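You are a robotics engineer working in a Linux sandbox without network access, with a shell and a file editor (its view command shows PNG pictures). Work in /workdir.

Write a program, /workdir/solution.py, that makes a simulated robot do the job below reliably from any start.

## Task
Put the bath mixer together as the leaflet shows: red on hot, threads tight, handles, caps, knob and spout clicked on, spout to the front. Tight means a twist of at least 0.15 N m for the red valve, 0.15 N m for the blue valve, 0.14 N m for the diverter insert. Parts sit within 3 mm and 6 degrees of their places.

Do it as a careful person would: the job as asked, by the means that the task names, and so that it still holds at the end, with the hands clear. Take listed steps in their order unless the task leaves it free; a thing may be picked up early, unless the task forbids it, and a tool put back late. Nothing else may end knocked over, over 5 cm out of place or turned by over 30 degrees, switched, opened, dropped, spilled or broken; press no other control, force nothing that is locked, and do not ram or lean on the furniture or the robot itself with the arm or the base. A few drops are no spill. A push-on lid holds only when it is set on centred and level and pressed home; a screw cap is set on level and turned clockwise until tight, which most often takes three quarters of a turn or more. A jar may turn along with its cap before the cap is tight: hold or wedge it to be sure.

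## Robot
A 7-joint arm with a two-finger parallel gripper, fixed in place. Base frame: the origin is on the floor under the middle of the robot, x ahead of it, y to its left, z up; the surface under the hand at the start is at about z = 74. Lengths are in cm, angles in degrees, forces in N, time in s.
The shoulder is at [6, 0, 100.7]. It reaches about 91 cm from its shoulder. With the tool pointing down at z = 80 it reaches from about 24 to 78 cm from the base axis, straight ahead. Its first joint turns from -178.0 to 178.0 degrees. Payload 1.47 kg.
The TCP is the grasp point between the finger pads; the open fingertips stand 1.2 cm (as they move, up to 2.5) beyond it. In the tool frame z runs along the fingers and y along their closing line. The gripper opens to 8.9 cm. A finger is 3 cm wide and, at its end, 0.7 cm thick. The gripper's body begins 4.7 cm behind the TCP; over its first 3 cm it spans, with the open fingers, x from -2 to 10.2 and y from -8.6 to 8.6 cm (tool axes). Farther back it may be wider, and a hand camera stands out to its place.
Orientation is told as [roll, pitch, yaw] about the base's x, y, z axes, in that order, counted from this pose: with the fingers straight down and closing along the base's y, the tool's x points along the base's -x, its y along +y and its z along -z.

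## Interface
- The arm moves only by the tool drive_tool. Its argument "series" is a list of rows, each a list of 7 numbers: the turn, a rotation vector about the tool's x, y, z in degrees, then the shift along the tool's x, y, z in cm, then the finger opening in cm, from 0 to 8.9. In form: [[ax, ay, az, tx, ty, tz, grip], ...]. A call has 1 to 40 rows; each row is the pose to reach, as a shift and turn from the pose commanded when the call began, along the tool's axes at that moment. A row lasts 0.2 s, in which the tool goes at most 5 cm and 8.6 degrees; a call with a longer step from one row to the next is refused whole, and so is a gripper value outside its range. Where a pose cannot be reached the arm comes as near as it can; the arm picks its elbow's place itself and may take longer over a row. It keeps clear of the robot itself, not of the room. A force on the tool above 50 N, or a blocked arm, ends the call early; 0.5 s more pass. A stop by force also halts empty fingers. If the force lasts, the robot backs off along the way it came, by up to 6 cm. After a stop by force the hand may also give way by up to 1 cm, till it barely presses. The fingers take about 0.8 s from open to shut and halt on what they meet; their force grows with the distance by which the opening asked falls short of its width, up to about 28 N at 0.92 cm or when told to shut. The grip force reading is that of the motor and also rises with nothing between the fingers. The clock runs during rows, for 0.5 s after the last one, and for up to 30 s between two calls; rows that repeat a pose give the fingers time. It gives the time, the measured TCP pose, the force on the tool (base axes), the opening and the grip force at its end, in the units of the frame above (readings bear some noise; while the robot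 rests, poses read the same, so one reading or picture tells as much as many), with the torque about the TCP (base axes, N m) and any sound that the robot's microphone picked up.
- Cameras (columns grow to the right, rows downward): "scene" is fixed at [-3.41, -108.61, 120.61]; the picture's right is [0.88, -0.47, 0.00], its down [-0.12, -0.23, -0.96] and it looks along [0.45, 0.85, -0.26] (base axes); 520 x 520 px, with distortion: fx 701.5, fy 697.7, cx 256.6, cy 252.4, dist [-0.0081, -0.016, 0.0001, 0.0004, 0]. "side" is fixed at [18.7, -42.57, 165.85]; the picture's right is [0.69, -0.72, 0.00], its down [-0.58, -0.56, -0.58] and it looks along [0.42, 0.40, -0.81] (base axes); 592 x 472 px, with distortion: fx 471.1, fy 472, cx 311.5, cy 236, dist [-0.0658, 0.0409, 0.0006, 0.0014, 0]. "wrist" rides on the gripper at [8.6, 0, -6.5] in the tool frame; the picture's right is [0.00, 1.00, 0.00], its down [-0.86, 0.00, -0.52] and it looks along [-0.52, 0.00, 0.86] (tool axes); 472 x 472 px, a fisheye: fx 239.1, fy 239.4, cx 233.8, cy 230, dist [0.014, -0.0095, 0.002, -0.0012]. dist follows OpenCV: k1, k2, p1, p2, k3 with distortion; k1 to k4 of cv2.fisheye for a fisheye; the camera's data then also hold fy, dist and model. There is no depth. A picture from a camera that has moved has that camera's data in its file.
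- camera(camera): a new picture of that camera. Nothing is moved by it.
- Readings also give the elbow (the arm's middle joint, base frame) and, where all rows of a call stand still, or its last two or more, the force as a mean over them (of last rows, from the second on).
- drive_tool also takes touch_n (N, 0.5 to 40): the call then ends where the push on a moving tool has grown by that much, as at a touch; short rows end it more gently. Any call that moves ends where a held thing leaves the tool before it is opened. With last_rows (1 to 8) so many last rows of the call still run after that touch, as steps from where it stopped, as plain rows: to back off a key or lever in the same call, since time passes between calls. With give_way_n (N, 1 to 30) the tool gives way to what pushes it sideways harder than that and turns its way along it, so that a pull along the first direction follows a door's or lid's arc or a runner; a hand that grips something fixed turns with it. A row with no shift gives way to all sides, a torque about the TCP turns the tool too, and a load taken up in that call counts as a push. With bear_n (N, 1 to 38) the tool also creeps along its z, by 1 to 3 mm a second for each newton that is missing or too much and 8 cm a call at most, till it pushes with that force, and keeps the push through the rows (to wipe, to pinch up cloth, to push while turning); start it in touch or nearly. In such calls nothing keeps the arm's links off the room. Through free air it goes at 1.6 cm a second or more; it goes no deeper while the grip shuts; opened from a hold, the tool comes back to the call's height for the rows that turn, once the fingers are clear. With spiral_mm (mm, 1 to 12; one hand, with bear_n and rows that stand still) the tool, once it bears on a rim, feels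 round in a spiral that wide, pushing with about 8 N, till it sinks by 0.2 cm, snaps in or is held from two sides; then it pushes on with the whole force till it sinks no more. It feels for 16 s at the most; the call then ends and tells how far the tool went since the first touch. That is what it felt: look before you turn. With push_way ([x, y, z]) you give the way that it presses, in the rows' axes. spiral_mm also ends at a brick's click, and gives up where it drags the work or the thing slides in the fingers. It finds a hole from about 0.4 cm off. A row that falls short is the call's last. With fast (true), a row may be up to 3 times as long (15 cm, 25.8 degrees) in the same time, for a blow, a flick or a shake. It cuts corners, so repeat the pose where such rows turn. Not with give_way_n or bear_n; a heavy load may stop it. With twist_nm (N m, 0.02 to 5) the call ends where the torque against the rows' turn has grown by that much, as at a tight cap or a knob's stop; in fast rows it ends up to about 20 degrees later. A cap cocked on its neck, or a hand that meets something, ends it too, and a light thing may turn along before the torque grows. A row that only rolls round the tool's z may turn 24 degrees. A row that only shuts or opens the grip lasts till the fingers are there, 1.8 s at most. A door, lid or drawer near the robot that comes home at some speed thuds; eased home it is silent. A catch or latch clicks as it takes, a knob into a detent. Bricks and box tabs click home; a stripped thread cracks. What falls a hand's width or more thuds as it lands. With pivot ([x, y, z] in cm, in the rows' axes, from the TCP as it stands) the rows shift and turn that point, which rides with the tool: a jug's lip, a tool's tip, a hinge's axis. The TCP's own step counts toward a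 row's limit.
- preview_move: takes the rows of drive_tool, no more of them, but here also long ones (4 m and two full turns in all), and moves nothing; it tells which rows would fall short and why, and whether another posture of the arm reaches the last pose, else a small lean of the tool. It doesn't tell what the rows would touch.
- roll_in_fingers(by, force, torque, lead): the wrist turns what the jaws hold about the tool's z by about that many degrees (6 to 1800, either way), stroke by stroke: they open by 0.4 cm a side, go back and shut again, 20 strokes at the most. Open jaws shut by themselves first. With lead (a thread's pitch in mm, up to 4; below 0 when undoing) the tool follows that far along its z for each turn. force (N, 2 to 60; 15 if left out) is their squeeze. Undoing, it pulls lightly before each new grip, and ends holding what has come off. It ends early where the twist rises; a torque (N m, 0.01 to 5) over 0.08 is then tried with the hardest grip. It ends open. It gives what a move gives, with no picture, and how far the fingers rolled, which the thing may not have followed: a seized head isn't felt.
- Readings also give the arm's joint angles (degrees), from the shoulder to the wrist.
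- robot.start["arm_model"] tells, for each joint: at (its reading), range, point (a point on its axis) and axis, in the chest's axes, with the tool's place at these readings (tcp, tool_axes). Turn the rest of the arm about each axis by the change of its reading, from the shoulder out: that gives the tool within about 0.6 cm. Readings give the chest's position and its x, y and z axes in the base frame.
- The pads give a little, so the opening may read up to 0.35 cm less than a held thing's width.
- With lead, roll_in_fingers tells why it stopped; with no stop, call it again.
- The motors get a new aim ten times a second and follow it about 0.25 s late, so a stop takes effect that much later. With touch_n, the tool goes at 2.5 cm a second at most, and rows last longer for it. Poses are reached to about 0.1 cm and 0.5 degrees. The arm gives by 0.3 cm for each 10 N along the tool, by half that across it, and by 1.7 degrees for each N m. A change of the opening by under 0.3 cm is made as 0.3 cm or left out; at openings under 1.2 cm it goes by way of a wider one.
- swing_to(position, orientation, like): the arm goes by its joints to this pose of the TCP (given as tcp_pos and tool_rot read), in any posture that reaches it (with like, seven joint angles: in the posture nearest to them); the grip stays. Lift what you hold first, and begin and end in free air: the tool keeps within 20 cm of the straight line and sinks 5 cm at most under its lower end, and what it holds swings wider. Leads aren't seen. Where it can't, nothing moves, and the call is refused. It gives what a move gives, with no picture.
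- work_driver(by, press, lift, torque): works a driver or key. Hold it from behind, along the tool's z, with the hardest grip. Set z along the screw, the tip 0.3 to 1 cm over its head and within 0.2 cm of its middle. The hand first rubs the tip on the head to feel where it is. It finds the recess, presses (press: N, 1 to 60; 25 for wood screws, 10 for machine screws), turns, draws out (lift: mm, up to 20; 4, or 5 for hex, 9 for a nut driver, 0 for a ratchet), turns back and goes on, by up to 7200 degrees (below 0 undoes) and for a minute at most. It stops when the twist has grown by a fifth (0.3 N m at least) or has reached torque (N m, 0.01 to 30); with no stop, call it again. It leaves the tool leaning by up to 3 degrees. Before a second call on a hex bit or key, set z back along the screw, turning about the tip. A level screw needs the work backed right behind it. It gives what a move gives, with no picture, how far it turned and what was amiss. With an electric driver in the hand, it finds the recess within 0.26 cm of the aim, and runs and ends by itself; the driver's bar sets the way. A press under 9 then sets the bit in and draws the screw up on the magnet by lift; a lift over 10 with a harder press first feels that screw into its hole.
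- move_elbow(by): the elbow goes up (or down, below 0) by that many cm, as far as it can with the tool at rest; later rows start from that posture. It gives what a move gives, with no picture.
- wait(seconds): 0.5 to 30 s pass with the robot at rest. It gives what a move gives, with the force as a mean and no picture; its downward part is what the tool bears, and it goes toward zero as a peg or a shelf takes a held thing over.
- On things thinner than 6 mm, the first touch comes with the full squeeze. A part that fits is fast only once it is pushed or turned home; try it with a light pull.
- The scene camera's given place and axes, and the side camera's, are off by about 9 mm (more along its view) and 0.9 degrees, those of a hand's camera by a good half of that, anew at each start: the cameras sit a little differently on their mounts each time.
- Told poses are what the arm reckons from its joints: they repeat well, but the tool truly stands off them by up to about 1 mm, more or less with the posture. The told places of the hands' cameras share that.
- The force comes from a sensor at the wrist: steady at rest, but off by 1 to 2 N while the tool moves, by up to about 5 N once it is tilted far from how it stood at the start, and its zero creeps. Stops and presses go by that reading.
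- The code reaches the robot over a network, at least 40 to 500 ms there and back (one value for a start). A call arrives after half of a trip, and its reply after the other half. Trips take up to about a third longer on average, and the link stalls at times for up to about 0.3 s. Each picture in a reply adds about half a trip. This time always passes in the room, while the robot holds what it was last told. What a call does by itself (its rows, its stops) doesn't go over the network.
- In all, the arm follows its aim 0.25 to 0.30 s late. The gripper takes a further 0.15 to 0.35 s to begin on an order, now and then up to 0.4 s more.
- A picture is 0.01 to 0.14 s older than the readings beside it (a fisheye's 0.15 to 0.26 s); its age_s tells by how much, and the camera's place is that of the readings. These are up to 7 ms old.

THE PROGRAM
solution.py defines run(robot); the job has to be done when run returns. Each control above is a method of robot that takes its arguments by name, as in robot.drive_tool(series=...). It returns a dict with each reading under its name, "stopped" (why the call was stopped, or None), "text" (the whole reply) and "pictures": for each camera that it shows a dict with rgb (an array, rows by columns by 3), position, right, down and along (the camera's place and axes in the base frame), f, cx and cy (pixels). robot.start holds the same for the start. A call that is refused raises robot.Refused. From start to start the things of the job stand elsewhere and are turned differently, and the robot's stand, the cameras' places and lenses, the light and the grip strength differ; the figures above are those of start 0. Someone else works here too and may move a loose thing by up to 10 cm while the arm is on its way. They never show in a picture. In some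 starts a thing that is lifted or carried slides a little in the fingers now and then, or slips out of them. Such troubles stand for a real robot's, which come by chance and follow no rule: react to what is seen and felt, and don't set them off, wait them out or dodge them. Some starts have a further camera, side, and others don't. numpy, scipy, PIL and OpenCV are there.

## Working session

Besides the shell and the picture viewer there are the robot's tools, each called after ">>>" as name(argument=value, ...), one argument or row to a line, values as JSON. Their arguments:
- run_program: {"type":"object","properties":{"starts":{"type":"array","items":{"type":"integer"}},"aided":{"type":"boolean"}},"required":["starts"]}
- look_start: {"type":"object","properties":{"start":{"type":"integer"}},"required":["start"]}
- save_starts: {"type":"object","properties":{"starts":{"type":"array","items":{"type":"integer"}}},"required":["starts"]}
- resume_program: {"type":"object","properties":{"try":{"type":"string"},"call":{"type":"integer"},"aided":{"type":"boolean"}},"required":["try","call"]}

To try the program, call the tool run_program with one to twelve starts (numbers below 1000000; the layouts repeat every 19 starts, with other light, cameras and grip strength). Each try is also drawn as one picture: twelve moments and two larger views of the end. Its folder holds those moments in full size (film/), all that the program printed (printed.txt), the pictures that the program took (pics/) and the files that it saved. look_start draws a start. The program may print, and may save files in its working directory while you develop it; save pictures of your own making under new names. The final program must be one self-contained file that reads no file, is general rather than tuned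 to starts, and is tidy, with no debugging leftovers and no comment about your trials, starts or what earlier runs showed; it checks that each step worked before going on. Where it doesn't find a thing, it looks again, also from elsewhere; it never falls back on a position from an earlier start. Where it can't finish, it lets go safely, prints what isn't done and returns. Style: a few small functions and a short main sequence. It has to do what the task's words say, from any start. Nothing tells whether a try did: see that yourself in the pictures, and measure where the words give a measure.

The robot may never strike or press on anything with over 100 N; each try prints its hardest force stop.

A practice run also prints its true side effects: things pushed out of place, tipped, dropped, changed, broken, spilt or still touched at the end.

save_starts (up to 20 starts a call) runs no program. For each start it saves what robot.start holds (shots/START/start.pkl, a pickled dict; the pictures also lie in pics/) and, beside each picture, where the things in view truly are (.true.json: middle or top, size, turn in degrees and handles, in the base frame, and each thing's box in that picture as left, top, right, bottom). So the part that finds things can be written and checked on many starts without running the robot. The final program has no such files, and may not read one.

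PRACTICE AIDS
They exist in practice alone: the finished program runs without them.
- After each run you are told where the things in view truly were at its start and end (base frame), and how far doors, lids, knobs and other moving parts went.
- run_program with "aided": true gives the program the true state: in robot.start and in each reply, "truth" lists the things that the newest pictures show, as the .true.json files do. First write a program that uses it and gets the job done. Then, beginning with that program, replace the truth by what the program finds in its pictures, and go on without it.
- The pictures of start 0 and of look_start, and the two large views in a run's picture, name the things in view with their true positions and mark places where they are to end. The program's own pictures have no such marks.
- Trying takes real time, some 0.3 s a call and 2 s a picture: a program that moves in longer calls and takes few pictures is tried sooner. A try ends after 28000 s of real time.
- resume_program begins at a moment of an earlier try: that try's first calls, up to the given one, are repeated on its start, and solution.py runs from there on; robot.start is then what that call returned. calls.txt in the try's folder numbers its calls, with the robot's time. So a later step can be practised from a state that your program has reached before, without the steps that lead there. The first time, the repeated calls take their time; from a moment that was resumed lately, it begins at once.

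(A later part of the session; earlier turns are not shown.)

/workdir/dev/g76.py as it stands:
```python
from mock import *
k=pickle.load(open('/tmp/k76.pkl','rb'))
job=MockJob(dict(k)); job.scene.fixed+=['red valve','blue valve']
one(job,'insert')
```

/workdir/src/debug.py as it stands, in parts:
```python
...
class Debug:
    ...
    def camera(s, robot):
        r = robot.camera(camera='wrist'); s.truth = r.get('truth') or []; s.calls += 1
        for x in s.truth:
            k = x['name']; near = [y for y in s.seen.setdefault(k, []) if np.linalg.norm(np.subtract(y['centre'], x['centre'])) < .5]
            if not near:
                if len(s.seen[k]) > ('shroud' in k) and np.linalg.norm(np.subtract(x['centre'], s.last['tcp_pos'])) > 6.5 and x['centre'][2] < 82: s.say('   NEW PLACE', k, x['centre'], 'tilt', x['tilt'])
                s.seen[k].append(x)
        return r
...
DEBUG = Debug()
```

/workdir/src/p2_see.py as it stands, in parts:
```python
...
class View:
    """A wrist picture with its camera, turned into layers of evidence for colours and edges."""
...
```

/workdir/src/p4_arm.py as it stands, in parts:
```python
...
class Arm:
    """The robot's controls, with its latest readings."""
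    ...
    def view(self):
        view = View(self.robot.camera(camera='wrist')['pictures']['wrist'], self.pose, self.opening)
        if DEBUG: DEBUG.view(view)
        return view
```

```bash
cd /workdir; sed -n 1010,1503p solution.py
```

```text
def roomy_spot(cloud, near):
    """A place on the table that is easy to reach, well away from the cloud and not needlessly far."""
    spots = FLOOR[(abs(np.hypot(FLOOR[..., 0], FLOOR[..., 1]) - 52) < 6) & (abs(FLOOR[..., 1]) < 38)]
    return spots[np.argmax(room(cloud, spots) - np.linalg.norm(spots - near, axis=1) / 30)]


def slides(body, cloud):
    """(cost, shift) for the ways in which a body can slide freely; the more room it has then, the lower the cost."""
    tree, shifts = cKDTree(cloud[cloud[:, 2] > body[:, 2].min() + .3]), []
    for steps in (np.outer(range(10), heading(angle)) for angle in range(0, 360, 15)):
        gaps = tree.query(body + steps[:, None])[0].min(1)
        shifts += list(steps[np.cumprod(gaps > min(gaps[0], .5) - .25) > 0][3::2])
    ends = body.mean(0) + np.reshape(shifts, (-1, 3))
    return zip(np.maximum(abs(np.hypot(ends[:, 0], ends[:, 1]) - 55) - 18, 0) - room(cloud, ends), shifts)


def behind(hand, body, ahead, aside):
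    """The pose of the shut hand just behind a body and just off its ground, ready to push it ahead."""
    tips, middle = placed(hand, hand_boxes(0)[:2, CORNERS, [0, 1, 2]]), body.mean(0) * (X + Y)
    back, height = (tips @ ahead).max() - ((body - middle) @ ahead).min(), body[:, 2].min() - tips[..., 2].min()
    return shifted(hand, middle - (back + .5) * ahead + aside * np.cross(Z, ahead) + (height + .35) * Z)


def push_plan(arm, body, cloud):
    """The tool's pose and the shift that push a body out of a tight spot, or None."""
    hands = np.array([pointing(yaw, lean) @ spun(roll, X) @ frame(-finger_reach(0) * Z)
                      for yaw in range(0, 360, 15) for lean in range(-45, 46, 15) for roll in (-15, 0, 15)])
    around = np.vstack([cloud, body])
    near = around[np.linalg.norm(around - body.mean(0), axis=1) < 9][::2]
    ways = [(cost + extra + 2 * max(0, hand[:3, 2] @ unit(shift)) + 2 * abs(aside), shift, hand, aside)
            for cost, shift in slides(body, cloud)
            for extra, hand in zip(strain(hands), hands) for aside in (0, -.7, .7)]
    for _, shift, hand, aside in sorted(ways, key=lambda way: way[0]):
        start = behind(hand, body, unit(shift), aside)
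        if clearance(start, hand_boxes(0)[:8], near) > .15 and awkwardness(arm, start, 0, around) < np.inf:
            if all(awkwardness(arm, shifted(start, share * shift), 0, cloud) < np.inf for share in (1, .66, .33)):
                return start, shift
    return None


def ways_to_lie(name, pose, spot):
    """(cost, pose) for laying a part on the spot: the nearer it gets to its usual way of resting, the better."""
    thing, now, goals = THINGS[name], tilt_of(pose), []
    if name == 'spout':
        turns = [(19, spun(95, Y) @ spun(side)) for side in (90, -90)]
    else:
        usual = thing.tilts[0]
        partly = [(3 + tilt / 15, tilt) for tilt in np.arange(15, 91, 7.5) if tilt < now - 30 and not usual]
        turns = [(cost, spun(tilt, Y) @ spun(spin)) for cost, tilt in [(0, usual), (25, now), *partly]
                 for spin in range(0, 360, 45 if thing.repeat else 180)]
    for cost, rotation in turns:
        lying = resting(thing.shape, np.zeros(3), rotation)
        goals += [(cost + (lying[2, 2] < .9) * abs(wrap(yaw - outward(spot))) / 45, shifted(spun(yaw) @ lying, spot))
                  for yaw in range(0, 360, 15)]
    return goals


def lifts(arm, pose, joints):
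    """The pose and ever higher ones over it, drawn in toward the robot if need be, each with its joint angles."""
    found, inward = [(pose, joints)], -heading(outward(pose[:3, 3]))
    for height in (2, 4, 7, 10, 13, 17, 21):
        for shift in (0, 2, 4, 7, 11):
            lifted = shifted(pose, height * Z + min(shift, height - 2) * inward)
            joints = arm.solve(lifted, found[-1][1])
            if joints is not None and abs(joints - found[-1][1]).max() < 45 and abs(joints[6]) < 172:
                found.append((lifted, joints))
                break
    return found


def travel(arm, goal, cloud, load=()):
    """Takes the hand and the boxes of its load to the goal, by the lowest way that clears the cloud and small parts."""
    boxes, joints = np.array([*hand_boxes(arm.opening), *load]), arm.posture(goal)
    if joints is None:
        raise NoWay('a place is out of reach')

    def clear(angles):
        tool, points, _ = arm.forward(angles)
        lowest = placed(tool, boxes[:, CORNERS, [0, 1, 2]])[..., 2].min()
        return lowest > TABLE + 3.2 and clearance(tool, boxes, cloud) > 1.8 and wrist_is_clear(points[4], cloud)

    ends = [[lift for lift in lifts(arm, *end) if clear(lift[1])] for end in ((arm.pose, arm.joints), (goal, joints))]
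    ways = sorted(itertools.product(*ends), key=lambda way: way[0][0][2, 3] ** 9 + way[1][0][2, 3] ** 9)
    for (start, first), (end, last) in ways:
        if all(map(clear, np.linspace(first, last, int(3 + abs(last - first).max() / 4)))):
            if apart(start, arm.pose) > 0.5:
                arm.go(start)
            arm.swing(end, last)
            if apart(end, goal) > 0.5:
                arm.go(goal)
            return
    raise NoWay('there is no clear way')


# ---------------------------------------------------------------- the job

STEPS = ['red valve', 'blue valve', 'insert', 'red shroud', 'blue shroud', 'red handle', 'blue handle',
         'red cap', 'blue cap', 'ring', 'knob', 'spout']
# Where the hand goes to look: (x, y, yaw, lean) over the table, and (yaw, lean) around a thing.
LOOKOUTS = [(34, -14, -20, 20), (44, -34, 10, 25), (67, -33, -15, 25), (72, -11, 20, 30), (50, 0, -25, 15),
            (72, 11, -20, 30), (66, 33, 15, 25), (44, 34, -10, 25), (34, 14, 20, 20)]
ROUND_MIXER = [(130, -15), (100, 35), (50, 0), (0, 40), (-50, 0), (-100, 35), (-130, -15)]
ROUND_PART = [(120, 0), (40, 15), (-40, 15), (-120, 0)]
PRESS = {'thread': (0, 0), 'loose': (6, 0), 'click': (47, 6)}       # the most force, and how often to rock under it


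def settled(name, pose):
    """Whether a part lies in one of the ways in which it rests on level ground."""
    return min(abs(tilt_of(pose) - tilt) for tilt in THINGS[name].tilts) < 0.5


class Scene:
    """What is known about the table, and the ways to learn more."""

    def __init__(self, arm):
        self.arm, self.known, self.fixed, self.mount, self.hot = arm, {}, ['mixer'], np.eye(4), 1

    def others(self, name):
        return {other: pose for other, pose in self.known.items() if other != name}

    def cloud(self, without=None):
        return cloud_of(self.others(without))

    def beside_seat(self, name):
        """The cloud without a part and without what it sits on."""
        cloud = self.cloud(name)
        return cloud[np.linalg.norm((cloud - self.seat(name)[:3, 3])[:, :2], axis=1) > 2.8]

    def seat(self, name, height=0):
        seat = THINGS[name].seat
        return self.known['mixer'] @ frame(seat[:3, 3] * [1, self.hot, 1] + height * Z, seat[:3, :3])

    def seated(self, name):
        thing, pose, seat = THINGS[name], self.known[name], self.seat(name, THINGS[name].start / 2)
        askew = abs(wrap(bearing(pose[:3, 0]) - bearing(seat[:3, 0]), thing.repeat or 1))
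        return apart(pose, seat) < 0.8 and tilt_of(pose) < 7 and askew < 8

    def fixtures(self, name):
        holder = [self.known['spout holder'] @ HOLDER_SEAT] if name == 'spout' and 'spout holder' in self.known else []
        return holder + [self.seat(name, THINGS[name].start / 2)]

    def look_from(self, goals):
        """Pictures from those of the tool poses that the hand can get to."""
        views, cloud = [], self.cloud()
        self.arm.jaws(8.9)
        for goal in goals:
            if clearance(goal, hand_boxes(8.9), cloud) > 2:
                with suppress(NoWay):
                    travel(self.arm, goal, cloud)
                    self.arm.note(self.arm.robot.wait(seconds=0.5))
                    views.append(self.arm.view())
        return views

    def tour(self):
        order = LOOKOUTS[::-1] if self.arm.pose[1, 3] > 0 else LOOKOUTS
        return self.look_from([frame((x, y, 97)) @ pointing(outward(np.array([x, y, 0])) + yaw, lean)
                               for x, y, yaw, lean in order])

    def look_at(self, point, angles, distance):
        """Pictures of a point from all round, from farther off where there is no room."""
        goals, cloud = [], self.cloud()
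        for yaw, lean in angles[::1 if self.arm.joints[6] < 0 else -1]:
            tools = [frame(point) @ pointing(outward(point) + yaw, lean + more) @ frame(-CAMERA - far * SIGHT)
                     for far in distance + np.arange(0, 13, 4) for more in (0, 15, -15)]
            goals += [tool for tool in tools if clearance(tool, hand_boxes(8.9), cloud) > 2.5
                      and self.arm.posture(tool) is not None][:1]
        return self.look_from(goals)

    def get_bearings(self):
        """Calibrates the camera and finds the mixer and all that lies around it."""
        views = self.tour()
        self.mount = calibrate(views)
        self.known = find_all([view.develop(self.mount) for view in views], {}, {}, ['mixer', 'leaflet'])
        if 'mixer' not in self.known:
            raise Setback('the mixer was not found')
        close = self.look_at(placed(self.known['mixer'], 6 * Z), ROUND_MIXER, 25)
        self.mount = calibrate(views + close)
        views = [view.develop(self.mount) for view in views + close]
        mixer = fit(close, SHAPES['mixer'], self.known['mixer'], [.3, .3, 0, 0, 0, 1])[1]
        self.hot, self.known = hot_side(views, mixer), find_all(views, {'mixer': mixer}, {})

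    def inspect(self, name, pose):
        """Looks closely at a part that seems to be at the pose. Returns (score, pose)."""
        self.known[name] = pose
        views = self.look_at(placed(pose, SHAPES[name].middle), ROUND_PART, 21 if name == 'spout' else 17)
        del self.known[name]
        for view in views:
            view.develop(self.mount).shade(self.known)
        return examine(views, name, pose, self.known, self.fixtures(name)) if views else (0, pose)

    def locate(self, name):
        """Looks the whole table over again and then takes a close look at the likeliest places of a part."""
        views, last = [view.develop(self.mount) for view in self.tour()], self.known.get(name)
        self.known = find_all(views, {fixed: self.known[fixed] for fixed in self.fixed}, self.others(name))
        poses = [pose for pose in (last, self.known.pop(name, None)) if pose is not None]
        guesses = [fit(views, SHAPES[name], pose, LOOSE / 4) for pose in poses]
        for view in views:
            view.shade(self.known)
        guesses += suspects(views, name, self.known) + in_fixtures(views, THINGS[name], self.fixtures(name))
        found = [(0, None)]
        for _, pose in best_of(guesses, 3):
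            if max(score for score, _ in found) < 0.6:
                found.append(self.inspect(name, pose))
        self.accept(name, *max(found, key=lambda fitted: fitted[0]))

    def accept(self, name, score, pose):
        if score < 0.35:
            raise Setback('it was not found')
        self.known[name] = pose

    def spot(self, name, slack=0):
        """Corrects a part's pose by a picture from where the hand is, if it is off by more than the slack."""
        view, thing, before = self.arm.view().develop(self.mount), THINGS[name], self.known[name]
        swing = 3 * (thing.repeat > 0 or before[2, 2] ** 2 < 0.9)
        score, pose = fit([view], thing.shape, before, [.25, .25, 0, 0, 0, swing])
        moved = np.linalg.norm(placed(pose - before, thing.shape.middle))
        if score < 0.25 or moved > 0.8:
            raise Setback('it is not where it was seen')
        if moved > slack:
            self.known[name] = pose


class Job:
    """Takes the parts, brings them to their seats and makes them fast."""

    def __init__(self, robot):
        self.arm = Arm(robot)
        self.scene = Scene(self.arm)
        self.load, self.origin = [], None

    def move(self, goal):
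        travel(self.arm, goal, self.scene.cloud(), self.load if self.arm.held else [])

    def way_on(self, name):
        """The best plan for taking a part straight to its seat."""
        thing, scene = THINGS[name], self.scene
        goals = [(0, scene.seat(name, thing.start) @ spun(angle)) for angle in range(0, 360, thing.repeat or 15)]
        ways = grips(thing, scene.known[name], thing.holds, thing.low)
        return plan(self.arm, thing.shape, ways, goals, scene.cloud(name), scene.beside_seat(name))

    def way_aside(self, name):
        """The best plan for laying a part down again where and how it is easier to take."""
        thing, cloud, pose = THINGS[name], self.scene.cloud(name), self.scene.known[name]
        goals = ways_to_lie(name, pose, roomy_spot(cloud, pose[:3, 3]))
        ways = grips(thing, pose, thing.holds, -99) + grips(thing, pose, thing.grabs, -99, 3)
        way = plan(self.arm, thing.shape, ways, goals, cloud, cloud)
        if way.cost > 9 and name != 'spout':
            way = plan(self.arm, thing.shape, ways + grips(thing, pose, pinches(thing), -99, 5), goals, cloud, cloud)
        return way

    def pick(self, name, way, slack=0):
        """Takes a part, whose width may be off by the slack. Returns its pose in the tool's frame."""
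        arm, known = self.arm, self.scene.known
        known[name] = way.pose
        arm.jaws(way.opening)
        self.move(backed(way.pose @ way.grip, 5))
        self.scene.spot(name)
        arm.go(backed(known[name] @ way.grip, 3.5))
        if not arm.feel(known[name] @ way.grip):
            raise Setback('something is in the way of the fingers')
        self.scene.spot(name, 0.4)
        arm.jaws(0)
        if abs(arm.opening - way.hold.width) > 0.4 + slack:
            arm.jaws(way.opening)
            raise Setback('the fingers did not get it')
        arm.held, arm.snaps, self.origin = arm.opening, 0, arm.pose
        shift = np.linalg.inv(arm.pose)[:3, :3] @ (known.pop(name) @ way.grip - arm.pose)[:3, 3]
        carried = shifted(np.linalg.inv(way.grip), shift * [1, 0, 1])
        cloud = placed(carried, SHAPES[name].cloud)
        self.load = [(cloud.min(0), cloud.max(0))]
        arm.rise(4)
        return carried

    def seen_in_hand(self, name, carried, hold):
        """How a tube truly hangs in the fingers."""
        view, pose = self.arm.view().develop(self.scene.mount), self.arm.pose @ carried
        score, pose = fit([view], SHAPES[name], pose, [.15, 0, .3, 0, 3, 3], axes=pose @ hold.pose)
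        if score < 0.25:
            raise Setback('it has turned in the fingers')
        return np.linalg.inv(self.arm.pose) @ pose

    def let_go(self):
        self.arm.jaws(self.arm.opening + RELEASE)
        self.arm.go(backed(self.arm.pose, 4.5), step=1.5)

    def put_down(self, tool):
        self.move(shifted(tool, 4 * Z))
        self.arm.feel(shifted(tool, -0.8 * Z))
        self.let_go()

    def set_on(self, name, way):
        """Takes a part, fits it into its seat and lets go."""
        arm, thing, carried = self.arm, THINGS[name], self.pick(name, way)
        depth = thing.entry - thing.start
        over = shifted(way.goal, (depth + 1.5) * Z)
        self.move(over @ np.linalg.inv(carried))
        if abs(arm.opening - arm.held) > 0.2:
            raise Setback('it has turned in the fingers')
        if name == 'spout':
            carried = self.seen_in_hand(name, carried, way.hold)
            arm.go(over @ np.linalg.inv(carried))
        tool = way.goal @ np.linalg.inv(carried)
        missed = arm.feel(shifted(tool, -0.9 * Z))
        if arm.pose[2, 3] > tool[2, 3] + np.clip(depth / 2, 0.25, 0.7):
            arm.drive(np.zeros((3, 6)), bear_n=12, spiral_mm=4, push_way=(-arm.pose[2, :3]).tolist())
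            missed = arm.feel(shifted(arm.pose, ((tool - arm.pose)[2, 3] - 0.9) * Z))
        if missed or arm.pose[2, 3] > tool[2, 3] + 0.85:
            raise Setback('it would not go on')
        self.let_go()
        self.scene.known[name] = way.goal

    def lay_aside(self, name, way):
        """Moves a part to another place on the table and looks at how it has come to rest."""
        if way.grip is None:
            raise Setback('the hand cannot get at it')
        self.put_down(way.goal @ np.linalg.inv(self.pick(name, way, way.hold.width / 6)))
        self.scene.accept(name, *self.scene.inspect(name, way.goal))

    def effort(self, name, known):
        """The cost of taking a part at all if things stood as given."""
        now, self.scene.known = self.scene.known, known
        cost = self.way_on(name).cost
        cost = cost if cost < 12 else self.way_aside(name).cost
        self.scene.known = now
        return cost

    def make_room(self, name):
        """Moves a part away from the mixer if the parts that go on before it would hem it in."""
        known = self.scene.known
        later = {**known, **{other: self.scene.seat(other) for other in STEPS[:STEPS.index(name)]}}
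        if name in known and apart(known[name], known['mixer']) < 18 and self.effort(name, later) > 12:
            self.lay_aside(name, self.way_aside(name))

    def obstacle(self, name):
        """The loose part that keeps the hand from this one."""
        known = self.scene.known
        loose = [other for other in STEPS if other in known and other not in (name, *self.scene.fixed)]
        near = sorted(loose, key=lambda other: apart(known[other], known[name]))
        return next((other for other in near[:2] if self.effort(name, self.scene.others(other)) < np.inf), name)

    def dislodge(self, name):
        """Pushes a part that the fingers cannot get around into the open, or clears away what hems it in."""
        arm, pose = self.arm, self.scene.known[name]
        push = push_plan(arm, placed(pose, SHAPES[name].cloud[::3]), self.scene.cloud(name))
        if push is None:
            obstacle = self.obstacle(name)
            return self.lay_aside(obstacle, self.way_aside(obstacle))
        start, shift = push
        arm.jaws(0)
        self.move(backed(start, 5))
        if not arm.feel(start):
            raise Setback('something is in the way of the fingers')
        arm.feel(shifted(start, shift))
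        pose = shifted(pose, (arm.pose - start)[:3, 3] - 0.5 * unit(shift))
        arm.go(backed(shifted(arm.pose, -0.3 * unit(shift)), 5), step=1.5)
        self.scene.accept(name, *self.scene.inspect(name, pose))

    def bring(self, name):
        """Gets a part onto its seat, by way of a better place on the table if need be."""
        known = self.scene.known
        if name not in known:
            raise Setback('it was not found')
        if tilt_of(known[name]) > 1 and abs(tilt_of(known[name]) - THINGS[name].tilts[0]) > 1:
            self.scene.accept(name, *self.scene.inspect(name, known[name]))
        for _ in range(5):
            if self.scene.seated(name):
                return
            way = self.way_on(name)
            direct = way.cost < 26 if name == 'spout' else way.cost < 12 and settled(name, known[name])
            aside = Plan() if direct else self.way_aside(name)
            if aside.grip is not None:
                self.lay_aside(name, aside)
            elif way.grip is not None:
                return self.set_on(name, way)
            else:
                self.dislodge(name)
        raise Setback('it cannot be taken the right way round')

    def screw(self, name):
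        """Rolls a threaded part in from above until the twist has risen to twice what is asked."""
        arm, thing = self.arm, THINGS[name]
        tool = self.scene.seat(name, thing.start + thing.holds[0].pose[2, 3] - .7 + finger_reach(2.6)) @ pointing(0)
        arm.jaws(4.2)
        self.move(shifted(tool, 4 * Z))
        if not arm.feel(tool):
            raise Setback('something is in the way of the fingers')
        for _ in range(4):
            arm.note(arm.robot.roll_in_fingers(by=1800, force=20, torque=0.3, lead=2))
            twist = re.search(r'about (\d+\.\d+) N m', arm.stopped)
            tight = 'torque asked for' in arm.stopped or (twist and float(twist[1]) > 0.2)
            if tight:
                break
        arm.jaws(4.2)
        arm.rise(5)
        if not tight:
            raise Setback('its thread did not come tight')

    def square(self, name):
        """Turns a part on its seat to the way it should face, by shutting the fingers on it."""
        arm, thing = self.arm, THINGS[name]
        seat, around = self.scene.seat(name, thing.start), self.scene.beside_seat(name)
        way = plan(arm, thing.shape, grips(thing, seat, thing.holds, thing.low), [(0, seat)], around, around)
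        if way.grip is not None:
            arm.jaws(way.opening)
            self.move(backed(way.pose @ way.grip, 4))
            if arm.feel(way.pose @ way.grip):
                arm.jaws(0)
            self.let_go()

    def press(self, name):
        """Feels whether a part is at its height, and presses it until it clicks if it is of that kind."""
        arm, thing, cloud = self.arm, THINGS[name], self.scene.cloud(name)
        top = np.array([-2.7 * (name == 'spout'), 0, thing.shape.cloud[:, 2].max() + finger_reach(thing.rim)])
        tools = [frame(placed(self.scene.seat(name), top)) @ pointing(yaw) for yaw in (0, 90, -90, 45, -45)]
        around = cloud[np.linalg.norm((cloud - tools[0][:3, 3])[:, :2], axis=1) > 2.8]
        costs = [awkwardness(arm, tool, thing.rim, around) for tool in tools]
        force, rocks = PRESS[thing.joint]
        arm.jaws(thing.rim)
        for index in np.argsort(costs)[:np.clip(np.isfinite(costs).sum(), 1, 3)]:
            tool = tools[index]
            self.move(shifted(tool, 2.5 * Z))
            if not arm.feel(shifted(tool, -0.9 * Z)):
                arm.bear_down(force, self.scene.seat(name)[:3, :2] @ -top[:2] / 9.5, rocks)
            height = arm.pose[2, 3] - tool[2, 3]
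            arm.rise(5.5)
            if not -0.4 < height < 0.3:
                break
            if arm.snaps or thing.joint != 'click':
                return
        raise Setback('it is not home')

    def fit_part(self, name):
        """One step of the leaflet."""
        self.bring(name)
        if THINGS[name].joint == 'thread':
            self.screw(name)
        if THINGS[name].repeat:
            self.square(name)
        self.press(name)
        self.scene.known[name] = self.scene.seat(name)
        self.scene.fixed.append(name)

    def free_hand(self):
        """Lays a held part back where it came from, or failing that right below, and gets the hand up."""
        arm = self.arm
        with suppress(Setback, arm.robot.Refused):
            arm.rise(3)
            if arm.held:
                self.put_down(self.origin)
        with suppress(Setback, arm.robot.Refused):
            if arm.held:
                arm.feel(shifted(arm.pose, -15 * Z))
                self.let_go()
            arm.rise(3)

    @contextmanager
    def guarded(self, subject):
        """Whatever makes the enclosed steps fail, this says so, frees the hand and goes on after them."""
        try:
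            yield
        except Exception as reason:
            print(f'{subject}: {reason}')
            self.free_hand()

    def survey(self, tries):
        """Tells whether the mixer could be found."""
        for _ in range(tries):
            with self.guarded('mixer'):
                self.scene.get_bearings()
                return True
        return False

    def persist(self, step, name, tries):
        """Does a step on a part, looking for the part anew after each setback. Tells whether it worked."""
        for attempt in range(tries):
            with self.guarded(name):
                if attempt:
                    self.scene.locate(name)
                step(name)
                return True
        return False


def run(robot):
    job, left = Job(robot), list(STEPS)
    if job.survey(3):
        for name in left[1:]:
            job.persist(job.make_room, name, 2)
        while left and job.persist(job.fit_part, left[0], 6):
            left.pop(0)
    job.free_hand()
    print('Not done: ' + ', '.join(left) if left else 'The mixer is put together.')
```

```bash
cd /workdir/dev; cat reg.py; cat fmt.sh; sed -n 1,60p mock.py; ls ../runs | tail -30; nproc; free -g
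```

```text
from ov import *
L=lambda d,i: pickle.load(open('/workdir/runs/%s/v%03d.pkl'%(d,i),'rb'))
class D:
    def __getattr__(s,k): return lambda *a,**k: None
    def found(s,name,score,pose,**k): S[name]=score
DEBUG_=D()
import ov; ov.DEBUG=DEBUG_; ov.print=lambda *a: None
for d in sys.argv[1:]:
    S={}; t=time.time(); V=[mk(L(d,i)) for i in range(16)]; T=truths(V)
    m=calibrate(V[:9]); known=find_all([v.develop(m) for v in V[:9]],{},{},['mixer','leaflet'])
    m=calibrate(V); V=[v.develop(m) for v in V]
    mixer=fit(V[9:],SHAPES['mixer'],known['mixer'],[.3,.3,0,0,0,1])[1]; known=find_all(V,{'mixer':mixer},{})
    out=[]
    for n in THINGS:
        if n not in known: out.append('MISSING '+n); continue
        if n=='mixer': continue
        c=placed(known[n],SHAPES[n].middle)+(n=='spout')*.2*known[n][:3,2]+(n=='leaflet')*2.65*known[n][:3,0]; k=[x for x in T if kind(x)==(n if 'shroud' not in n else 'shroud')]
        if not k: continue
        e=min(np.linalg.norm(c-x['centre']) for x in k)
        if e>.27 or S[n]<.5 or n=='spout': out.append('%s s%.2f e%.2f'%(n,S[n],e))
    __builtins__.print(d,int(d.split('t')[-1])%19,'%.0fs'%(time.time()-t),' | '.join(out),flush=True)
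sed -E 's/[a-z]+ ?[a-z]*\[/ [/g; s/ y-?[0-9]+ l/ l/g; s/>y-?[0-9]+ l/>l/g; s/ r-?0//g' | cut -c1-220
from ov import *
import ov
f = lambda p: 'y%.0f l%.0f r%.0f' % (wrap(bearing(p[:3, 1]) + 90), np.degrees(np.arcsin(p[2, 0]*.99999)), np.degrees(np.arcsin(p[2, 1]*.99999)))
class R:
    start=pickle.load(open('/workdir/shots/3/start.pkl','rb'))
    class Refused(Exception): pass
    def wait(**k): pass
class MockArm(Arm):
    width=0
    def note(s,r):
        if r: Arm.note(s,r)
    def swing(s,goal,joints): s.pose,s.joints=goal,joints
    def go(s,goal,step=3,**k):
        for a in np.linspace(0,1,6)[1:]:
            j=s.solve(frame(s.pose[:3,3]*(1-a)+a*goal[:3,3],goal[:3,:3]),s.joints)
            if j is None: print('      unreachable go',goal[:3,3]); break
            s.joints=j
        s.pose=goal; return True
    def jaws(s,o): s.opening=o or s.width; s.held=0
    def drive(s,*a,**k): pass
    def bear_down(s,*f): pass
    def feel(s,goal,**k):
        down=sys._getframe(1).f_code.co_name in('set_on','press'); s.go(shifted(goal,.9*Z*down)); s.snaps=1; return not down
    def view(s): return s.pose
class MockScene(Scene):
    def spot(s,name,slack=0): pass
    def inspect(s,name,pose):
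        s.known[name]=pose; th=THINGS[name]; m=placed(pose,th.shape.middle); n=len(s.look_at(m,ROUND_PART,21 if name=='spout' else 17)); del s.known[name]
        if n<3: print('      only',n,'views',name)
        t=tilt_of(pose)
        if name!='spout' and not settled(name,pose) and m[2]<77 and getattr(s,'laid',0):
            t2=0 if t<40 else min([x for x in th.tilts if 0<x<120]or[0],key=lambda x:abs(x-t)); pose=resting(th.shape,np.array([m[0],m[1],74]),spun(bearing(pose[:3,2]))@spun(t2,Y))
        return 1,pose
class MockJob(Job):
    def __init__(s,known):
        Job.__init__(s,R); s.arm=MockArm(R); s.scene=MockScene(s.arm); s.scene.known=known; s.out=[]; s.home()
    def home(s): s.arm.held=0; s.arm.pose=frame((50,0,100))@pointing(0); s.arm.joints=s.arm.posture(s.arm.pose)
    def pick(s,name,way,slack=0):
        s.scene.laid=1; s.arm.width=way.hold.width; s.out.append(name[:9]+'[%.1f w%.1f %s>%s t%.0f>%.0f]'%(way.cost,way.hold.width,f(way.pose@way.grip),f(way.goal@way.grip),tilt_of(way.pose),tilt_of(way.goal))); return Job.pick(s,name,way)
    def dislodge(s,name):
        p=s.scene.known[name]; s.scene.laid=0; s.out.append('PUSH'); Job.dislodge(s,name); s.out.append(str((s.scene.known[name]-p)[:2,3].round()))
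    def seen_in_hand(s,name,c,hold): return c
    def screw(s,name): s.arm.jaws(4.2); s.move(s.scene.seat(name,8)@pointing(0))
def one(job,name,quiet=False,tag=''):
    t=time.time(); job.out=[]; msg=''; job.scene.laid=0
    try: job.fit_part(name)
    except Setback as e: msg='FAIL '+str(e); job.scene.known[name]=job.scene.seat(name); job.home()
    if msg or len(job.out)>1 or not quiet or time.time()-t>15: print('  ',tag,name,'%.0fs'%(time.time()-t),*job.out,msg,flush=True)
def play(known,quiet=True):
    job=MockJob(known); t=time.time()
    n=len(job.scene.look_at(placed(known['mixer'],6*Z),ROUND_MIXER,25)),len(job.scene.tour())
    if n!=(7,9): print('   views',n)
    for name in STEPS[1:]:
        try: job.make_room(name)
        except Setback as e: print('   room FAIL',name,e)
    if job.out or time.time()-t>25: print('   room %.0fs'%(time.time()-t),*job.out)
    for name in STEPS:
        if name in job.scene.known: one(job,name,quiet)
if __name__=='__main__':
    for s in map(int,sys.argv[2:]): print(s); play(pickle.load(open('W/W%d.pkl'%s,'rb')),quiet=sys.argv[1]=='q')
033_start47
033_start61
033_start63
033_start64
034_start76
034_start77
034_start80
034_start84
034_start85
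034_start88
034_start89
035_start76
036_start76
036_start77
037_start78
037_start79
037_start81
037_start82
037_start83
037_start86
037_start87
037_start96
038_start104
038_start90
038_start91
038_start92
038_start93
038_start94
038_start95
038_start99
2
               total        used        free      shared  buff/cache   available
Mem:               3           0           3           0           0           3
Swap:              0           0           0
```

```bash
cd /workdir/dev; export OMP_NUM_THREADS=1 OPENBLAS_NUM_THREADS=1; cat ../src/final.sh ../src/build.sh; head -20 ov.py; (timeout 500 python3 reg.py 038_start90 037_start79 038_start99 037_start83 > /tmp/reg.out 2>&1 &) ; timeout 500 python3 mock.py q 0 4 9 13 | bash fmt.sh; cat /tmp/reg.out
```

```text
#!/bin/bash
# final build: no debugging
cd /workdir/src
cat p[0-6]*.py | grep -v "^ *if DEBUG" > ../solution.py
python3 -m pyflakes ../solution.py; awk 'length>130{print FILENAME": "FNR": "length}' ../solution.py; grep -n DEBUG ../solution.py; wc -l ../solution.py
#!/bin/bash
# dev build: ./build.sh [extra.py ...]
cd /workdir/src
cat p[0-6]*.py debug.py "$@" | sed "s/View(self.robot.camera(camera='wrist')/View(DEBUG.camera(self.robot)/; s/^    if DEBUG: print(len(a)/    if DEBUG: DEBUG.say('calib', len(a)/" > ../solution.py
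python3 -m pyflakes ../solution.py 2>/dev/null | head
import sys,glob,pickle,os,time
DEBUG=False
for f in sorted(glob.glob('/workdir/src/p[0-6]*.py')): exec(compile(open(f).read(),f,'exec'))
np.set_printoptions(precision=2, suppress=True, linewidth=170)
from view import save
DOWN=np.diag([-1.,1,-1])
def rund(d): return [pickle.load(open(f,'rb')) for f in sorted(glob.glob('/workdir/runs/'+d+'/v*.pkl'))]
def mk(c): return View(c,frame(c['tcp'],Rotation.from_euler('xyz',c['rpy'],degrees=True).as_matrix()@DOWN),c.get('opening',8.87))
def views(d,n=99):
    V=[mk(c) for c in rund(d)]; f='/tmp/mount_%s.npy'%d
    if not os.path.exists(f): np.save(f,calibrate(V[:n]))
    m=np.load(f); return [v.develop(m) for v in V]
def crop(v,name,pose,size=None,px=380,draw=True):
    sh=SHAPES[name] if isinstance(name,str) else name; t=placed(pose,sh.middle); eye=v.pose[:3,3]; d=unit(t-eye); size=size or np.linalg.norm(np.ptp(sh.cloud,axis=0))*1.05
    r=np.cross(d,Z); r=unit(r) if np.linalg.norm(r)>.2 else unit(np.cross(d,X)); dn=np.cross(d,r)
    u=(np.arange(px)+.5)/px*size-size/2; P=t+u[None,:,None]*r+u[:,None,None]*dn; m=v.pixels(P)
    im=cv2.remap(v.picture['rgb'],m[...,0].astype(np.float32),m[...,1].astype(np.float32),cv2.INTER_CUBIC).copy()
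    if draw:
        e=placed(np.linalg.inv(pose),eye); face=((e-sh.facets.mean(1))*sh.normals).sum(1)>0; l,rr=face[sh.sides.T]
        act=(l!=rr)|(l&rr&sh.sharp); E=placed(pose,sh.edges[act])-eye; E=E/np.maximum(E@d,.1)[...,None]*np.linalg.norm(t-eye)
0
    insert 6 [8.5 w0.6 l0>l0 t90>90]  [7.6 w2.5 l-22>l67 t90>0] 
4
   room 22 [28.6 w2.0 l-30 r-12>l27 r15 t39>95]
    insert 10 [5.4 w2.5 l25 r14>l0 t65>90]  [7.6 w2.5 l-30>l60 t90>0] 
9
      unreachable  [77.39 17.77 85.18]
13
    red valve 19s  [9.2 w1.6 l7 r-15>l7 t90>90]  [7.1 w2.6 l-15>l75 t90>0] 
    insert 10 [6.1 w4.2 l0>l0 t90>90]  [7.6 w2.5 l-22>l67 t90>0] 
038_start90 14 17s spout s0.72 e0.10
037_start79 3 19s spout s0.65 e0.16
038_start99 4 24s spout s0.88 e0.06 | insert s0.50 e0.08
037_start83 7 19s spout s0.72 e0.03
```

```bash
cd /workdir; grep -n "DEBUG" src/p*.py | cut -c1-170
```

```text
src/p2_see.py:143:    if DEBUG: print(len(a), (abs(misses(x)) < .5).sum(), x.round(2))
src/p3_find.py:203:    if DEBUG: [DEBUG.found(name, *f, tag='  option') for f in fits]
src/p3_find.py:212:    if DEBUG: DEBUG.say('hot', len(facing), [round(float(c[face[..., 1] * s > 0].mean()), 3) for c in (red, blue) for s in (1, -1)])
src/p3_find.py:225:            if DEBUG: DEBUG.found(name, score, pose)
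src/p4_arm.py:42:        if DEBUG: DEBUG.note(reply)
src/p4_arm.py:145:        if DEBUG: DEBUG.view(view)
src/p6_job.py:88:        if DEBUG: DEBUG.say('mixer', mixer[:3, 3], bearing(mixer[:3, 0]), 'mount', self.mount[:3, 3], turn_vector(self.mount[:3, :3]), len(close))
src/p6_job.py:111:            if DEBUG: DEBUG.found(name, _, pose, 'guess')
src/p6_job.py:126:        if DEBUG: DEBUG.spotted(name, score, pose, before)
src/p6_job.py:166:        if DEBUG: DEBUG.plan('plan', way.cost, way.pose @ way.grip, way.opening, way.goal @ way.grip)
src/p6_job.py:181:        if DEBUG: DEBUG.hold(name, carried, 'gripped')
src/p6_job.py:191:        if DEBUG: DEBUG.spotted(name, score, pose, self.arm.pose @ carried)
src/p6_job.py:211:        if DEBUG: DEBUG.hold(name, carried, 'above')
src/p6_job.py:219:        if DEBUG: DEBUG.hold(name, carried, 'touched', way.goal)
src/p6_job.py:223:            if DEBUG: DEBUG.hold(name, carried, 'spiralled', way.goal)
src/p6_job.py:266:        if DEBUG: DEBUG.plan('push', 0, start, 0, shifted(start, shift))
src/p6_job.py:326:                if DEBUG: DEBUG.say('square', arm.opening, arm.force, DEBUG.last['torque'])
src/p6_job.py:342:                if DEBUG: DEBUG.say('top', round(arm.pose[2, 3] - tool[2, 3], 2), arm.snaps)
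src/p6_job.py:344:                if DEBUG: DEBUG.say('press', arm.force, round(arm.pose[2, 3] - tool[2, 3], 2), arm.snaps)
src/p6_job.py:347:            if DEBUG: DEBUG.true(name)
src/p6_job.py:356:        if DEBUG: DEBUG.say('=====', name)
src/p6_job.py:386:            if DEBUG: DEBUG.failed(reason)
src/p6_job.py:410:    if DEBUG: DEBUG.job = job
```

```bash
cd /workdir; sed -n 140,148p src/p4_arm.py; grep -n "def view" -A8 src/debug.py
```

```text
        self.asked, self.held = float(np.clip(opening, 0, 8.9)), 0
        self.drive(np.zeros((2, 6)))

    def view(self):
        view = View(self.robot.camera(camera='wrist')['pictures']['wrist'], self.pose, self.opening)
        if DEBUG: DEBUG.view(view)
        return view
27:    def view(s, v, **more):
28-        c = dict(v.picture); c.update(tcp=s.last['tcp_pos'], rpy=s.last['tool_rot'], opening=v.opening, truth=s.truth, known=dict(s.job.scene.known), mount=s.job.scene.mount, done=list(s.job.scene.fixed), **more)
29-        pickle.dump(c, open('v%03d.pkl' % s.n, 'wb')); s.n += 1
30-    def err(s, name, pose):
31-        c = placed(pose, SHAPES[name].middle + (name == 'spout') * np.array([-.03, 0, .2])); T = [x for x in s.truth if x['name'] == NAMES.get(name, name)]
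32-        if not T: return ''
33-        x = min(T, key=lambda x: np.linalg.norm(c - x['centre']))
34-        return 'true-est %s tilt %s yaw %s' % (x['centre'] - c, x['tilt'], x['yaw'])
35-    def found(s, name, score, pose, tag='found'):
```

```bash
cd /workdir/dev; export OMP_NUM_THREADS=1 OPENBLAS_NUM_THREADS=1; ls /tmp/k76.pkl; timeout 300 python3 g76.py | tail -20
python3 - <<'E'
import glob,numpy as np
def load(d):
    g={'DEBUG':False}
    for f in sorted(glob.glob(d+'/p[0-6]*.py')): exec(compile(open(f).read(),f,'exec'),g)
    return g
a,b=load('/workdir/src'),load('/workdir/src_bak_pretidy')
for o in (0,2.1,4.2,8.87): print(o,np.abs(a['hand_boxes'](o)-b['hand_boxes'](o)).max())
print(list(a['THINGS'])==list(b['THINGS']))
for n in a['THINGS']:
    x,y=a['THINGS'][n],b['THINGS'][n]
    for k in ('colour','repeat','tilts','low','entry','start','joint','rim'):
        if getattr(x,k)!=getattr(y,k): print(n,k,getattr(x,k),getattr(y,k))
    if (x.seat is None)!=(y.seat is None) or (x.seat is not None and not np.allclose(x.seat,y.seat)): print(n,'seat')
    if not np.allclose(x.shape.cloud,y.shape.cloud): print(n,'shape')
    for k in ('holds','grabs'):
        p,q=getattr(x,k),getattr(y,k)
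        if len(p)!=len(q) or not all(h.width==g.width and np.allclose(h.pose,g.pose) and np.allclose(h.span,g.span) for h,g in zip(p,q)): print(n,k)
print('done')
E
```

```text
/tmp/k76.pkl
    insert 50s PUSH [-4.  1.] insert[4.3 w2.5 y111 l-3 r15>y165 l0 r0 t87>90] insert[7.6 w2.5 y-15 l-30 r0>y-0 l60 r0 t90>0] 
0 0.0
2.1 0.0
4.2 0.0
8.87 0.0
True
done
```

```bash
cd /workdir; python3 - <<'E'
p='src/p4_arm.py'; s=open(p).read()
s=s.replace("""        view = View(self.robot.camera(camera='wrist')['pictures']['wrist'], self.pose, self.opening)
        if DEBUG: DEBUG.view(view)
        return view
""","""        return View(self.robot.camera(camera='wrist')['pictures']['wrist'], self.pose, self.opening)
""")
open(p,'w').write(s)
open('src/debug.py','a').write("""

_plain_view = Arm.view
def _logged_view(self):
    v = _plain_view(self); DEBUG.view(v); return v
Arm.view = _logged_view
""")
E
src/final.sh
```

```text
1502 ../solution.py
python3.13: No module named pyflakes
```

>>> run_program(
  starts=[200,201,202,203,204,205],
)

```text
start 200: the program ran to its end; ended at 1211 s after 548 calls; force stops 0; side effects: none; picture: runs/039_start200/film.png
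truly, at the start (base frame, cm): chrome shroud middle [44.0, 10.3, 75.1], turned 152.0 degrees; chrome shroud middle [68.3, 27.9, 75.1], turned -8.0 degrees; spout ring middle [44.4, 16.9, 74.5], turned -96.0 degrees; red valve middle [53.2, -6.9, 75.2], turned 154.0 degrees; blue valve middle [51.4, 32.2, 75.2], turned 171.0 degrees; red cross handle middle [41.2, -28.0, 75.3], turned -77.0 degrees; blue cross handle middle [64.4, -35.6, 75.3], turned 148.0 degrees; red index cap middle [50.3, 2.7, 74.8], turned -57.0 degrees; blue index cap middle [47.1, -10.8, 74.8], turned -90.0 degrees; diverter insert middle [59.0, 39.1, 75.2], turned -108.0 degrees; diverter knob middle [59.0, 48.4, 75.2], turned -138.0 degrees; swan spout middle [57.9, -18.6, 80.5], turned -96.0 degrees; valve holder middle [59.0, 19.0, 75.2], turned -90.0 degrees
truly, at the end (base frame, cm): chrome shroud middle [62.0, 6.5, 83.9], turned 151.0 degrees; chrome shroud middle [62.0, -8.5, 83.9], turned -20.0 degrees; spout ring middle [62.0, -1.0, 82.3], turned -51.0 degrees; red valve middle [62.0, 6.5, 83.9], turned -20.0 degrees; blue valve middle [62.0, -8.5, 83.9], turned 171.0 degrees; red cross handle middle [62.0, 6.5, 86.5], turned 0.0 degrees; blue cross handle middle [62.0, -8.5, 86.5], turned 91.0 degrees; red index cap middle [62.0, 6.5, 88.1], turned -103.0 degrees; blue index cap middle [62.0, -8.5, 88.1], turned -89.0 degrees; diverter insert middle [66.6, -1.0, 83.6], turned -110.0 degrees; diverter knob middle [66.6, -1.0, 85.6], turned -138.0 degrees; swan spout middle [58.0, -1.0, 86.5], turned -90.0 degrees; leaflet middle [84.3, -5.2, 87.3], turned -75.0 degrees; spout holder middle [58.0, -18.5, 76.9], turned -96.0 degrees; valve holder middle [59.0, 19.0, 75.2],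 turned -90.0 degrees
red valve: it slipped out of the fingers
The mixer is put together.

start 201: the program ran to its end; ended at 1840 s after 853 calls; force stops 0; side effects: none; picture: runs/039_start201/film.png
truly, at the start (base frame, cm): chrome shroud middle [74.3, 28.2, 75.1], turned -17.0 degrees; chrome shroud middle [74.7, 0.0, 75.1], turned 57.0 degrees; spout ring middle [47.4, 1.5, 74.5], turned 67.0 degrees; red valve middle [73.5, 17.7, 75.2], turned 168.0 degrees; blue valve middle [64.9, 37.2, 75.2], turned 152.0 degrees; red cross handle middle [42.0, -30.7, 75.3], turned -73.0 degrees; blue cross handle middle [64.5, -30.6, 75.3], turned -53.0 degrees; red index cap middle [50.1, -5.4, 74.8], turned -111.0 degrees; blue index cap middle [49.9, -11.5, 74.8], turned -86.0 degrees; diverter insert middle [54.2, 28.0, 75.2], turned -154.0 degrees; diverter knob middle [66.9, 28.2, 75.2], turned 4.0 degrees; swan spout middle [50.0, -18.6, 80.5], turned -89.0 degrees; spout holder middle [50.1, -18.6, 76.9], turned -89.0 degrees; valve holder middle [59.0, 19.0, 75.2], turned -90.0 degrees
truly, at the end (base frame, cm): chrome shroud middle [62.1, -8.5, 83.9], turned 120.0 degrees; chrome shroud middle [62.0, 6.5, 83.9], turned 54.0 degrees; spout ring middle [61.9, -1.0, 82.3], turned 113.0 degrees; red valve middle [62.0, 6.5, 83.9], turned -69.0 degrees; blue valve middle [62.0, -8.5, 83.9], turned 147.0 degrees; red cross handle middle [62.0, 6.5, 86.5], turned 90.0 degrees; blue cross handle middle [62.0, -8.5, 86.5], turned -90.0 degrees; red index cap middle [62.0, 6.5, 88.1], turned -155.0 degrees; blue index cap middle [62.0, -8.5, 88.1], turned -176.0 degrees; diverter insert middle [66.6, -1.0, 83.6], turned -147.0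 degrees; diverter knob middle [66.6, -1.0, 85.6], turned 8.0 degrees; swan spout middle [58.0, -1.1, 86.5], turned -89.0 degrees; spout holder middle [49.6, -18.7, 76.9], turned -89.0 degrees; valve holder middle [58.9, 19.0, 75.2], turned -90.0 degrees; leaflet middle [91.6, 8.6, 87.3], turned -82.0 degrees
red valve: it slipped out of the fingers
blue handle: it slipped out of the fingers
blue handle: it slipped out of the fingers
spout: it would not go on
spout: it is not home
The mixer is put together.

start 202: the program ran to its end; ended at 976 s after 425 calls; force stops 0; side effects: none; picture: runs/039_start202/film.png
truly, at the start (base frame, cm): chrome shroud middle [40.2, 13.5, 75.1], turned -87.0 degrees; chrome shroud middle [46.0, 21.2, 75.1], turned -57.0 degrees; spout ring middle [42.7, -13.0, 74.5], turned 70.0 degrees; red valve middle [67.6, 31.9, 75.2], turned 153.0 degrees; blue valve middle [48.0, 7.9, 75.2], turned -27.0 degrees; red cross handle middle [46.1, -26.2, 75.3], turned -168.0 degrees; blue cross handle middle [68.3, -29.1, 75.3], turned -84.0 degrees; red index cap middle [51.9, -3.4, 74.8], turned 137.0 degrees; blue index cap middle [51.8, -12.0, 74.8], turned 76.0 degrees; diverter insert middle [74.5, 19.3, 75.2], turned -44.0 degrees; diverter knob middle [46.9, 27.0, 75.2], turned -180.0 degrees; swan spout middle [59.3, -19.8, 78.6], turned 2.0 degrees; valve holder middle [59.0, 19.0, 75.2], turned -90.0 degrees; spout holder middle [59.0, -21.0, 76.9], turned -90.0 degrees
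truly, at the end (base frame, cm): chrome shroud middle [62.0, -8.4, 83.9], turned -102.0 degrees; chrome shroud middle [62.0, 6.5, 83.9], turned -87.0 degrees; spout ring middle [62.0, -1.0, 82.3], turned 117.0 degrees; red valve middle [62.0, 6.5, 83.9], turned 165.0 degrees; blue valve middle [62.0, -8.5, 83.9], turned 169.0 degrees; red cross handle middle [62.0, 6.5, 86.5], turned -90.0 degrees; blue cross handle middle [62.0, -8.5, 86.5], turned -90.0 degrees; red index cap middle [62.0, 6.5, 88.1], turned 61.0 degrees; blue index cap middle [62.0, -8.5, 88.1], turned 167.0 degrees; diverter insert middle [66.6, -1.0, 83.6], turned -178.0 degrees; diverter knob middle [66.6, -1.0, 85.6], turned -179.0 degrees; swan spout middle [58.0, -0.9, 86.5], turned -91.0 degrees; spout holder middle [59.0, -21.0, 76.9], turned -90.0 degrees; valve holder middle [59.0, 19.0, 75.2], turned -90.0 degrees; leaflet middle [88.5, -12.2, 87.3], turned -74.0 degrees
The mixer is put together.

start 203: the program ran to its end; ended at 1180 s after 507 calls; force stops 0; side effects: none; picture: runs/039_start203/film.png
truly, at the start (base frame, cm): chrome shroud middle [74.8, 28.8, 75.1], turned 47.0 degrees; chrome shroud middle [55.9, 32.9, 75.1], turned -172.0 degrees; spout ring middle [45.2, -0.2, 74.5], turned -143.0 degrees; red valve middle [71.0, -1.1, 75.2], turned 71.0 degrees; blue valve middle [74.4, 18.2, 75.2], turned 98.0 degrees; red cross handle middle [49.2, -17.6, 75.3], turned -80.0 degrees; blue cross handle middle [69.7, -29.8, 75.3], turned 153.0 degrees; red index cap middle [52.8, 8.7, 74.8], turned -30.0 degrees; blue index cap middle [48.5, -9.7, 74.8], turned 77.0 degrees; diverter insert middle [71.2, 9.1, 75.2], turned -76.0 degrees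; diverter knob middle [42.7, 36.6, 75.2], turned -70.0 degrees; swan spout middle [67.7, -14.7, 80.5], turned -57.0 degrees; valve holder middle [59.0, 24.0, 75.2], turned -90.0 degrees
truly, at the end (base frame, cm): chrome shroud middle [62.0, 11.5, 83.9], turned 30.0 degrees; chrome shroud middle [62.1, -3.5, 83.9], turned -171.0 degrees; spout ring middle [62.0, 3.9, 82.3], turned -98.0 degrees; red valve middle [62.0, 11.5, 83.9], turned -167.0 degrees; blue valve middle [62.0, -3.5, 83.9], turned 149.0 degrees; red cross handle middle [62.0, 11.5, 86.5], turned -90.0 degrees; blue cross handle middle [62.0, -3.5, 86.5], turned 90.0 degrees; red index cap middle [62.0, 11.5, 88.1], turned -91.0 degrees; blue index cap middle [62.0, -3.5, 88.2], turned 78.0 degrees; diverter insert middle [66.6, 4.0, 83.6], turned 134.0 degrees; diverter knob middle [66.6, 4.0, 85.6], turned -69.0 degrees; swan spout middle [58.0, 4.0, 86.5], turned -90.0 degrees; spout holder middle [67.8, -14.6, 76.9], turned -56.0 degrees; valve holder middle [59.0, 24.0, 75.2], turned -90.0 degrees; leaflet middle [90.6, 9.4, 87.3], turned -94.0 degrees
blue valve: it is not where it was seen
The mixer is put together.

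start 204: the program ran to its end; ended at 1055 s after 468 calls; force stops 0; side effects: none; picture: runs/039_start204/film.png
truly, at the start (base frame, cm): chrome shroud middle [40.7, 10.8, 75.1], turned 7.0 degrees; chrome shroud middle [49.8, 18.3, 75.1], turned 178.0 degrees; spout ring middle [63.1, 50.9, 74.5], turned 125.0 degrees; red valve middle [76.9, 13.3, 75.2], turned -175.0 degrees; blue valve middle [46.3, 2.8, 75.2], turned 79.0 degrees; red cross handle middle [49.7, -17.6, 75.3], turned -56.0 degrees; blue cross handle middle [72.7, -21.9, 75.3], turned -66.0 degrees; red index cap middle [53.3, 5.0, 74.8], turned 32.0 degrees; blue index cap middle [50.3, -4.2, 74.8], turned -140.0 degrees; diverter insert middle [68.9, 38.1, 75.2], turned 119.0 degrees; diverter knob middle [49.1, 40.7, 75.2], turned 64.0 degrees; swan spout middle [66.5, -10.1, 80.5], turned -85.0 degrees; valve holder middle [59.0, 29.0, 75.2], turned -90.0 degrees
truly, at the end (base frame, cm): chrome shroud middle [61.9, 16.5, 83.9], turned 21.0 degrees; chrome shroud middle [62.0, 1.5, 83.9], turned 164.0 degrees; spout ring middle [62.0, 9.0, 82.3], turned -150.0 degrees; red valve middle [62.0, 16.5, 83.9], turned -164.0 degrees; blue valve middle [62.0, 1.5, 83.9], turned -149.0 degrees; red cross handle middle [62.0, 16.5, 86.5], turned 0.0 degrees; blue cross handle middle [62.0, 1.5, 86.5], turned 0.0 degrees; red index cap middle [62.0, 16.5, 88.1], turned -118.0 degrees; blue index cap middle [62.0, 1.5, 88.1], turned 161.0 degrees; diverter insert middle [66.6, 9.0, 83.6], turned 169.0 degrees; diverter knob middle [66.6, 9.0, 85.6], turned 78.0 degrees; swan spout middle [58.0, 9.0, 86.5], turned -91.0 degrees; spout holder middle [66.7, -10.1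, 76.9], turned -85.0 degrees; valve holder middle [59.0, 29.0, 75.2], turned -90.0 degrees; leaflet middle [93.2, 10.4, 87.3], turned -88.0 degrees
The mixer is put together.

start 205: the program ran to its end; ended at 1051 s after 481 calls; force stops 0; side effects: none; picture: runs/039_start205/film.png
truly, at the start (base frame, cm): chrome shroud middle [39.5, 23.1, 75.1], turned -56.0 degrees; chrome shroud middle [52.0, 8.6, 75.1], turned -21.0 degrees; spout ring middle [40.7, 13.5, 74.5], turned -8.0 degrees; red valve middle [52.6, 17.3, 75.2], turned -11.0 degrees; blue valve middle [47.3, 31.0, 75.2], turned -155.0 degrees; red cross handle middle [53.3, -27.7, 75.3], turned -62.0 degrees; blue cross handle middle [67.7, -27.2, 75.3], turned -59.0 degrees; red index cap middle [51.1, 2.8, 74.8], turned -66.0 degrees; blue index cap middle [41.3, -2.5, 74.8], turned -105.0 degrees; diverter insert middle [44.6, 6.8, 75.2], turned -53.0 degrees; diverter knob middle [53.7, 45.9, 75.2], turned -73.0 degrees; swan spout middle [61.6, -14.1, 80.5], turned -90.0 degrees; valve holder middle [59.0, 24.0, 75.2], turned -90.0 degrees
truly, at the end (base frame, cm): chrome shroud middle [62.0, -3.5, 83.9], turned -53.0 degrees; chrome shroud middle [61.9, 11.5, 83.9], turned -52.0 degrees; spout ring middle [62.0, 4.0, 82.3], turned 36.0 degrees; red valve middle [62.0, 11.5, 83.9], turned -164.0 degrees; blue valve middle [62.0, -3.5, 83.9], turned -165.0 degrees; red cross handle middle [62.0, 11.5, 86.5], turned 89.0 degrees; blue cross handle middle [62.0, -3.5, 86.5], turned -90.0 degrees; red index cap middle [62.0, 11.5, 88.1], turned -142.0 degrees; blue index cap middle [62.0, -3.5, 88.1], turned -104.0 degrees; diverter insert middle [66.6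, 4.0, 83.6], turned 97.0 degrees; diverter knob middle [66.6, 4.0, 85.6], turned -74.0 degrees; swan spout middle [58.0, 4.0, 86.5], turned -89.0 degrees; spout holder middle [61.7, -14.1, 76.9], turned -90.0 degrees; valve holder middle [59.0, 24.0, 75.2], turned -90.0 degrees; leaflet middle [87.9, -7.4, 87.3], turned -84.0 degrees
insert: it is not where it was seen
The mixer is put together.
```

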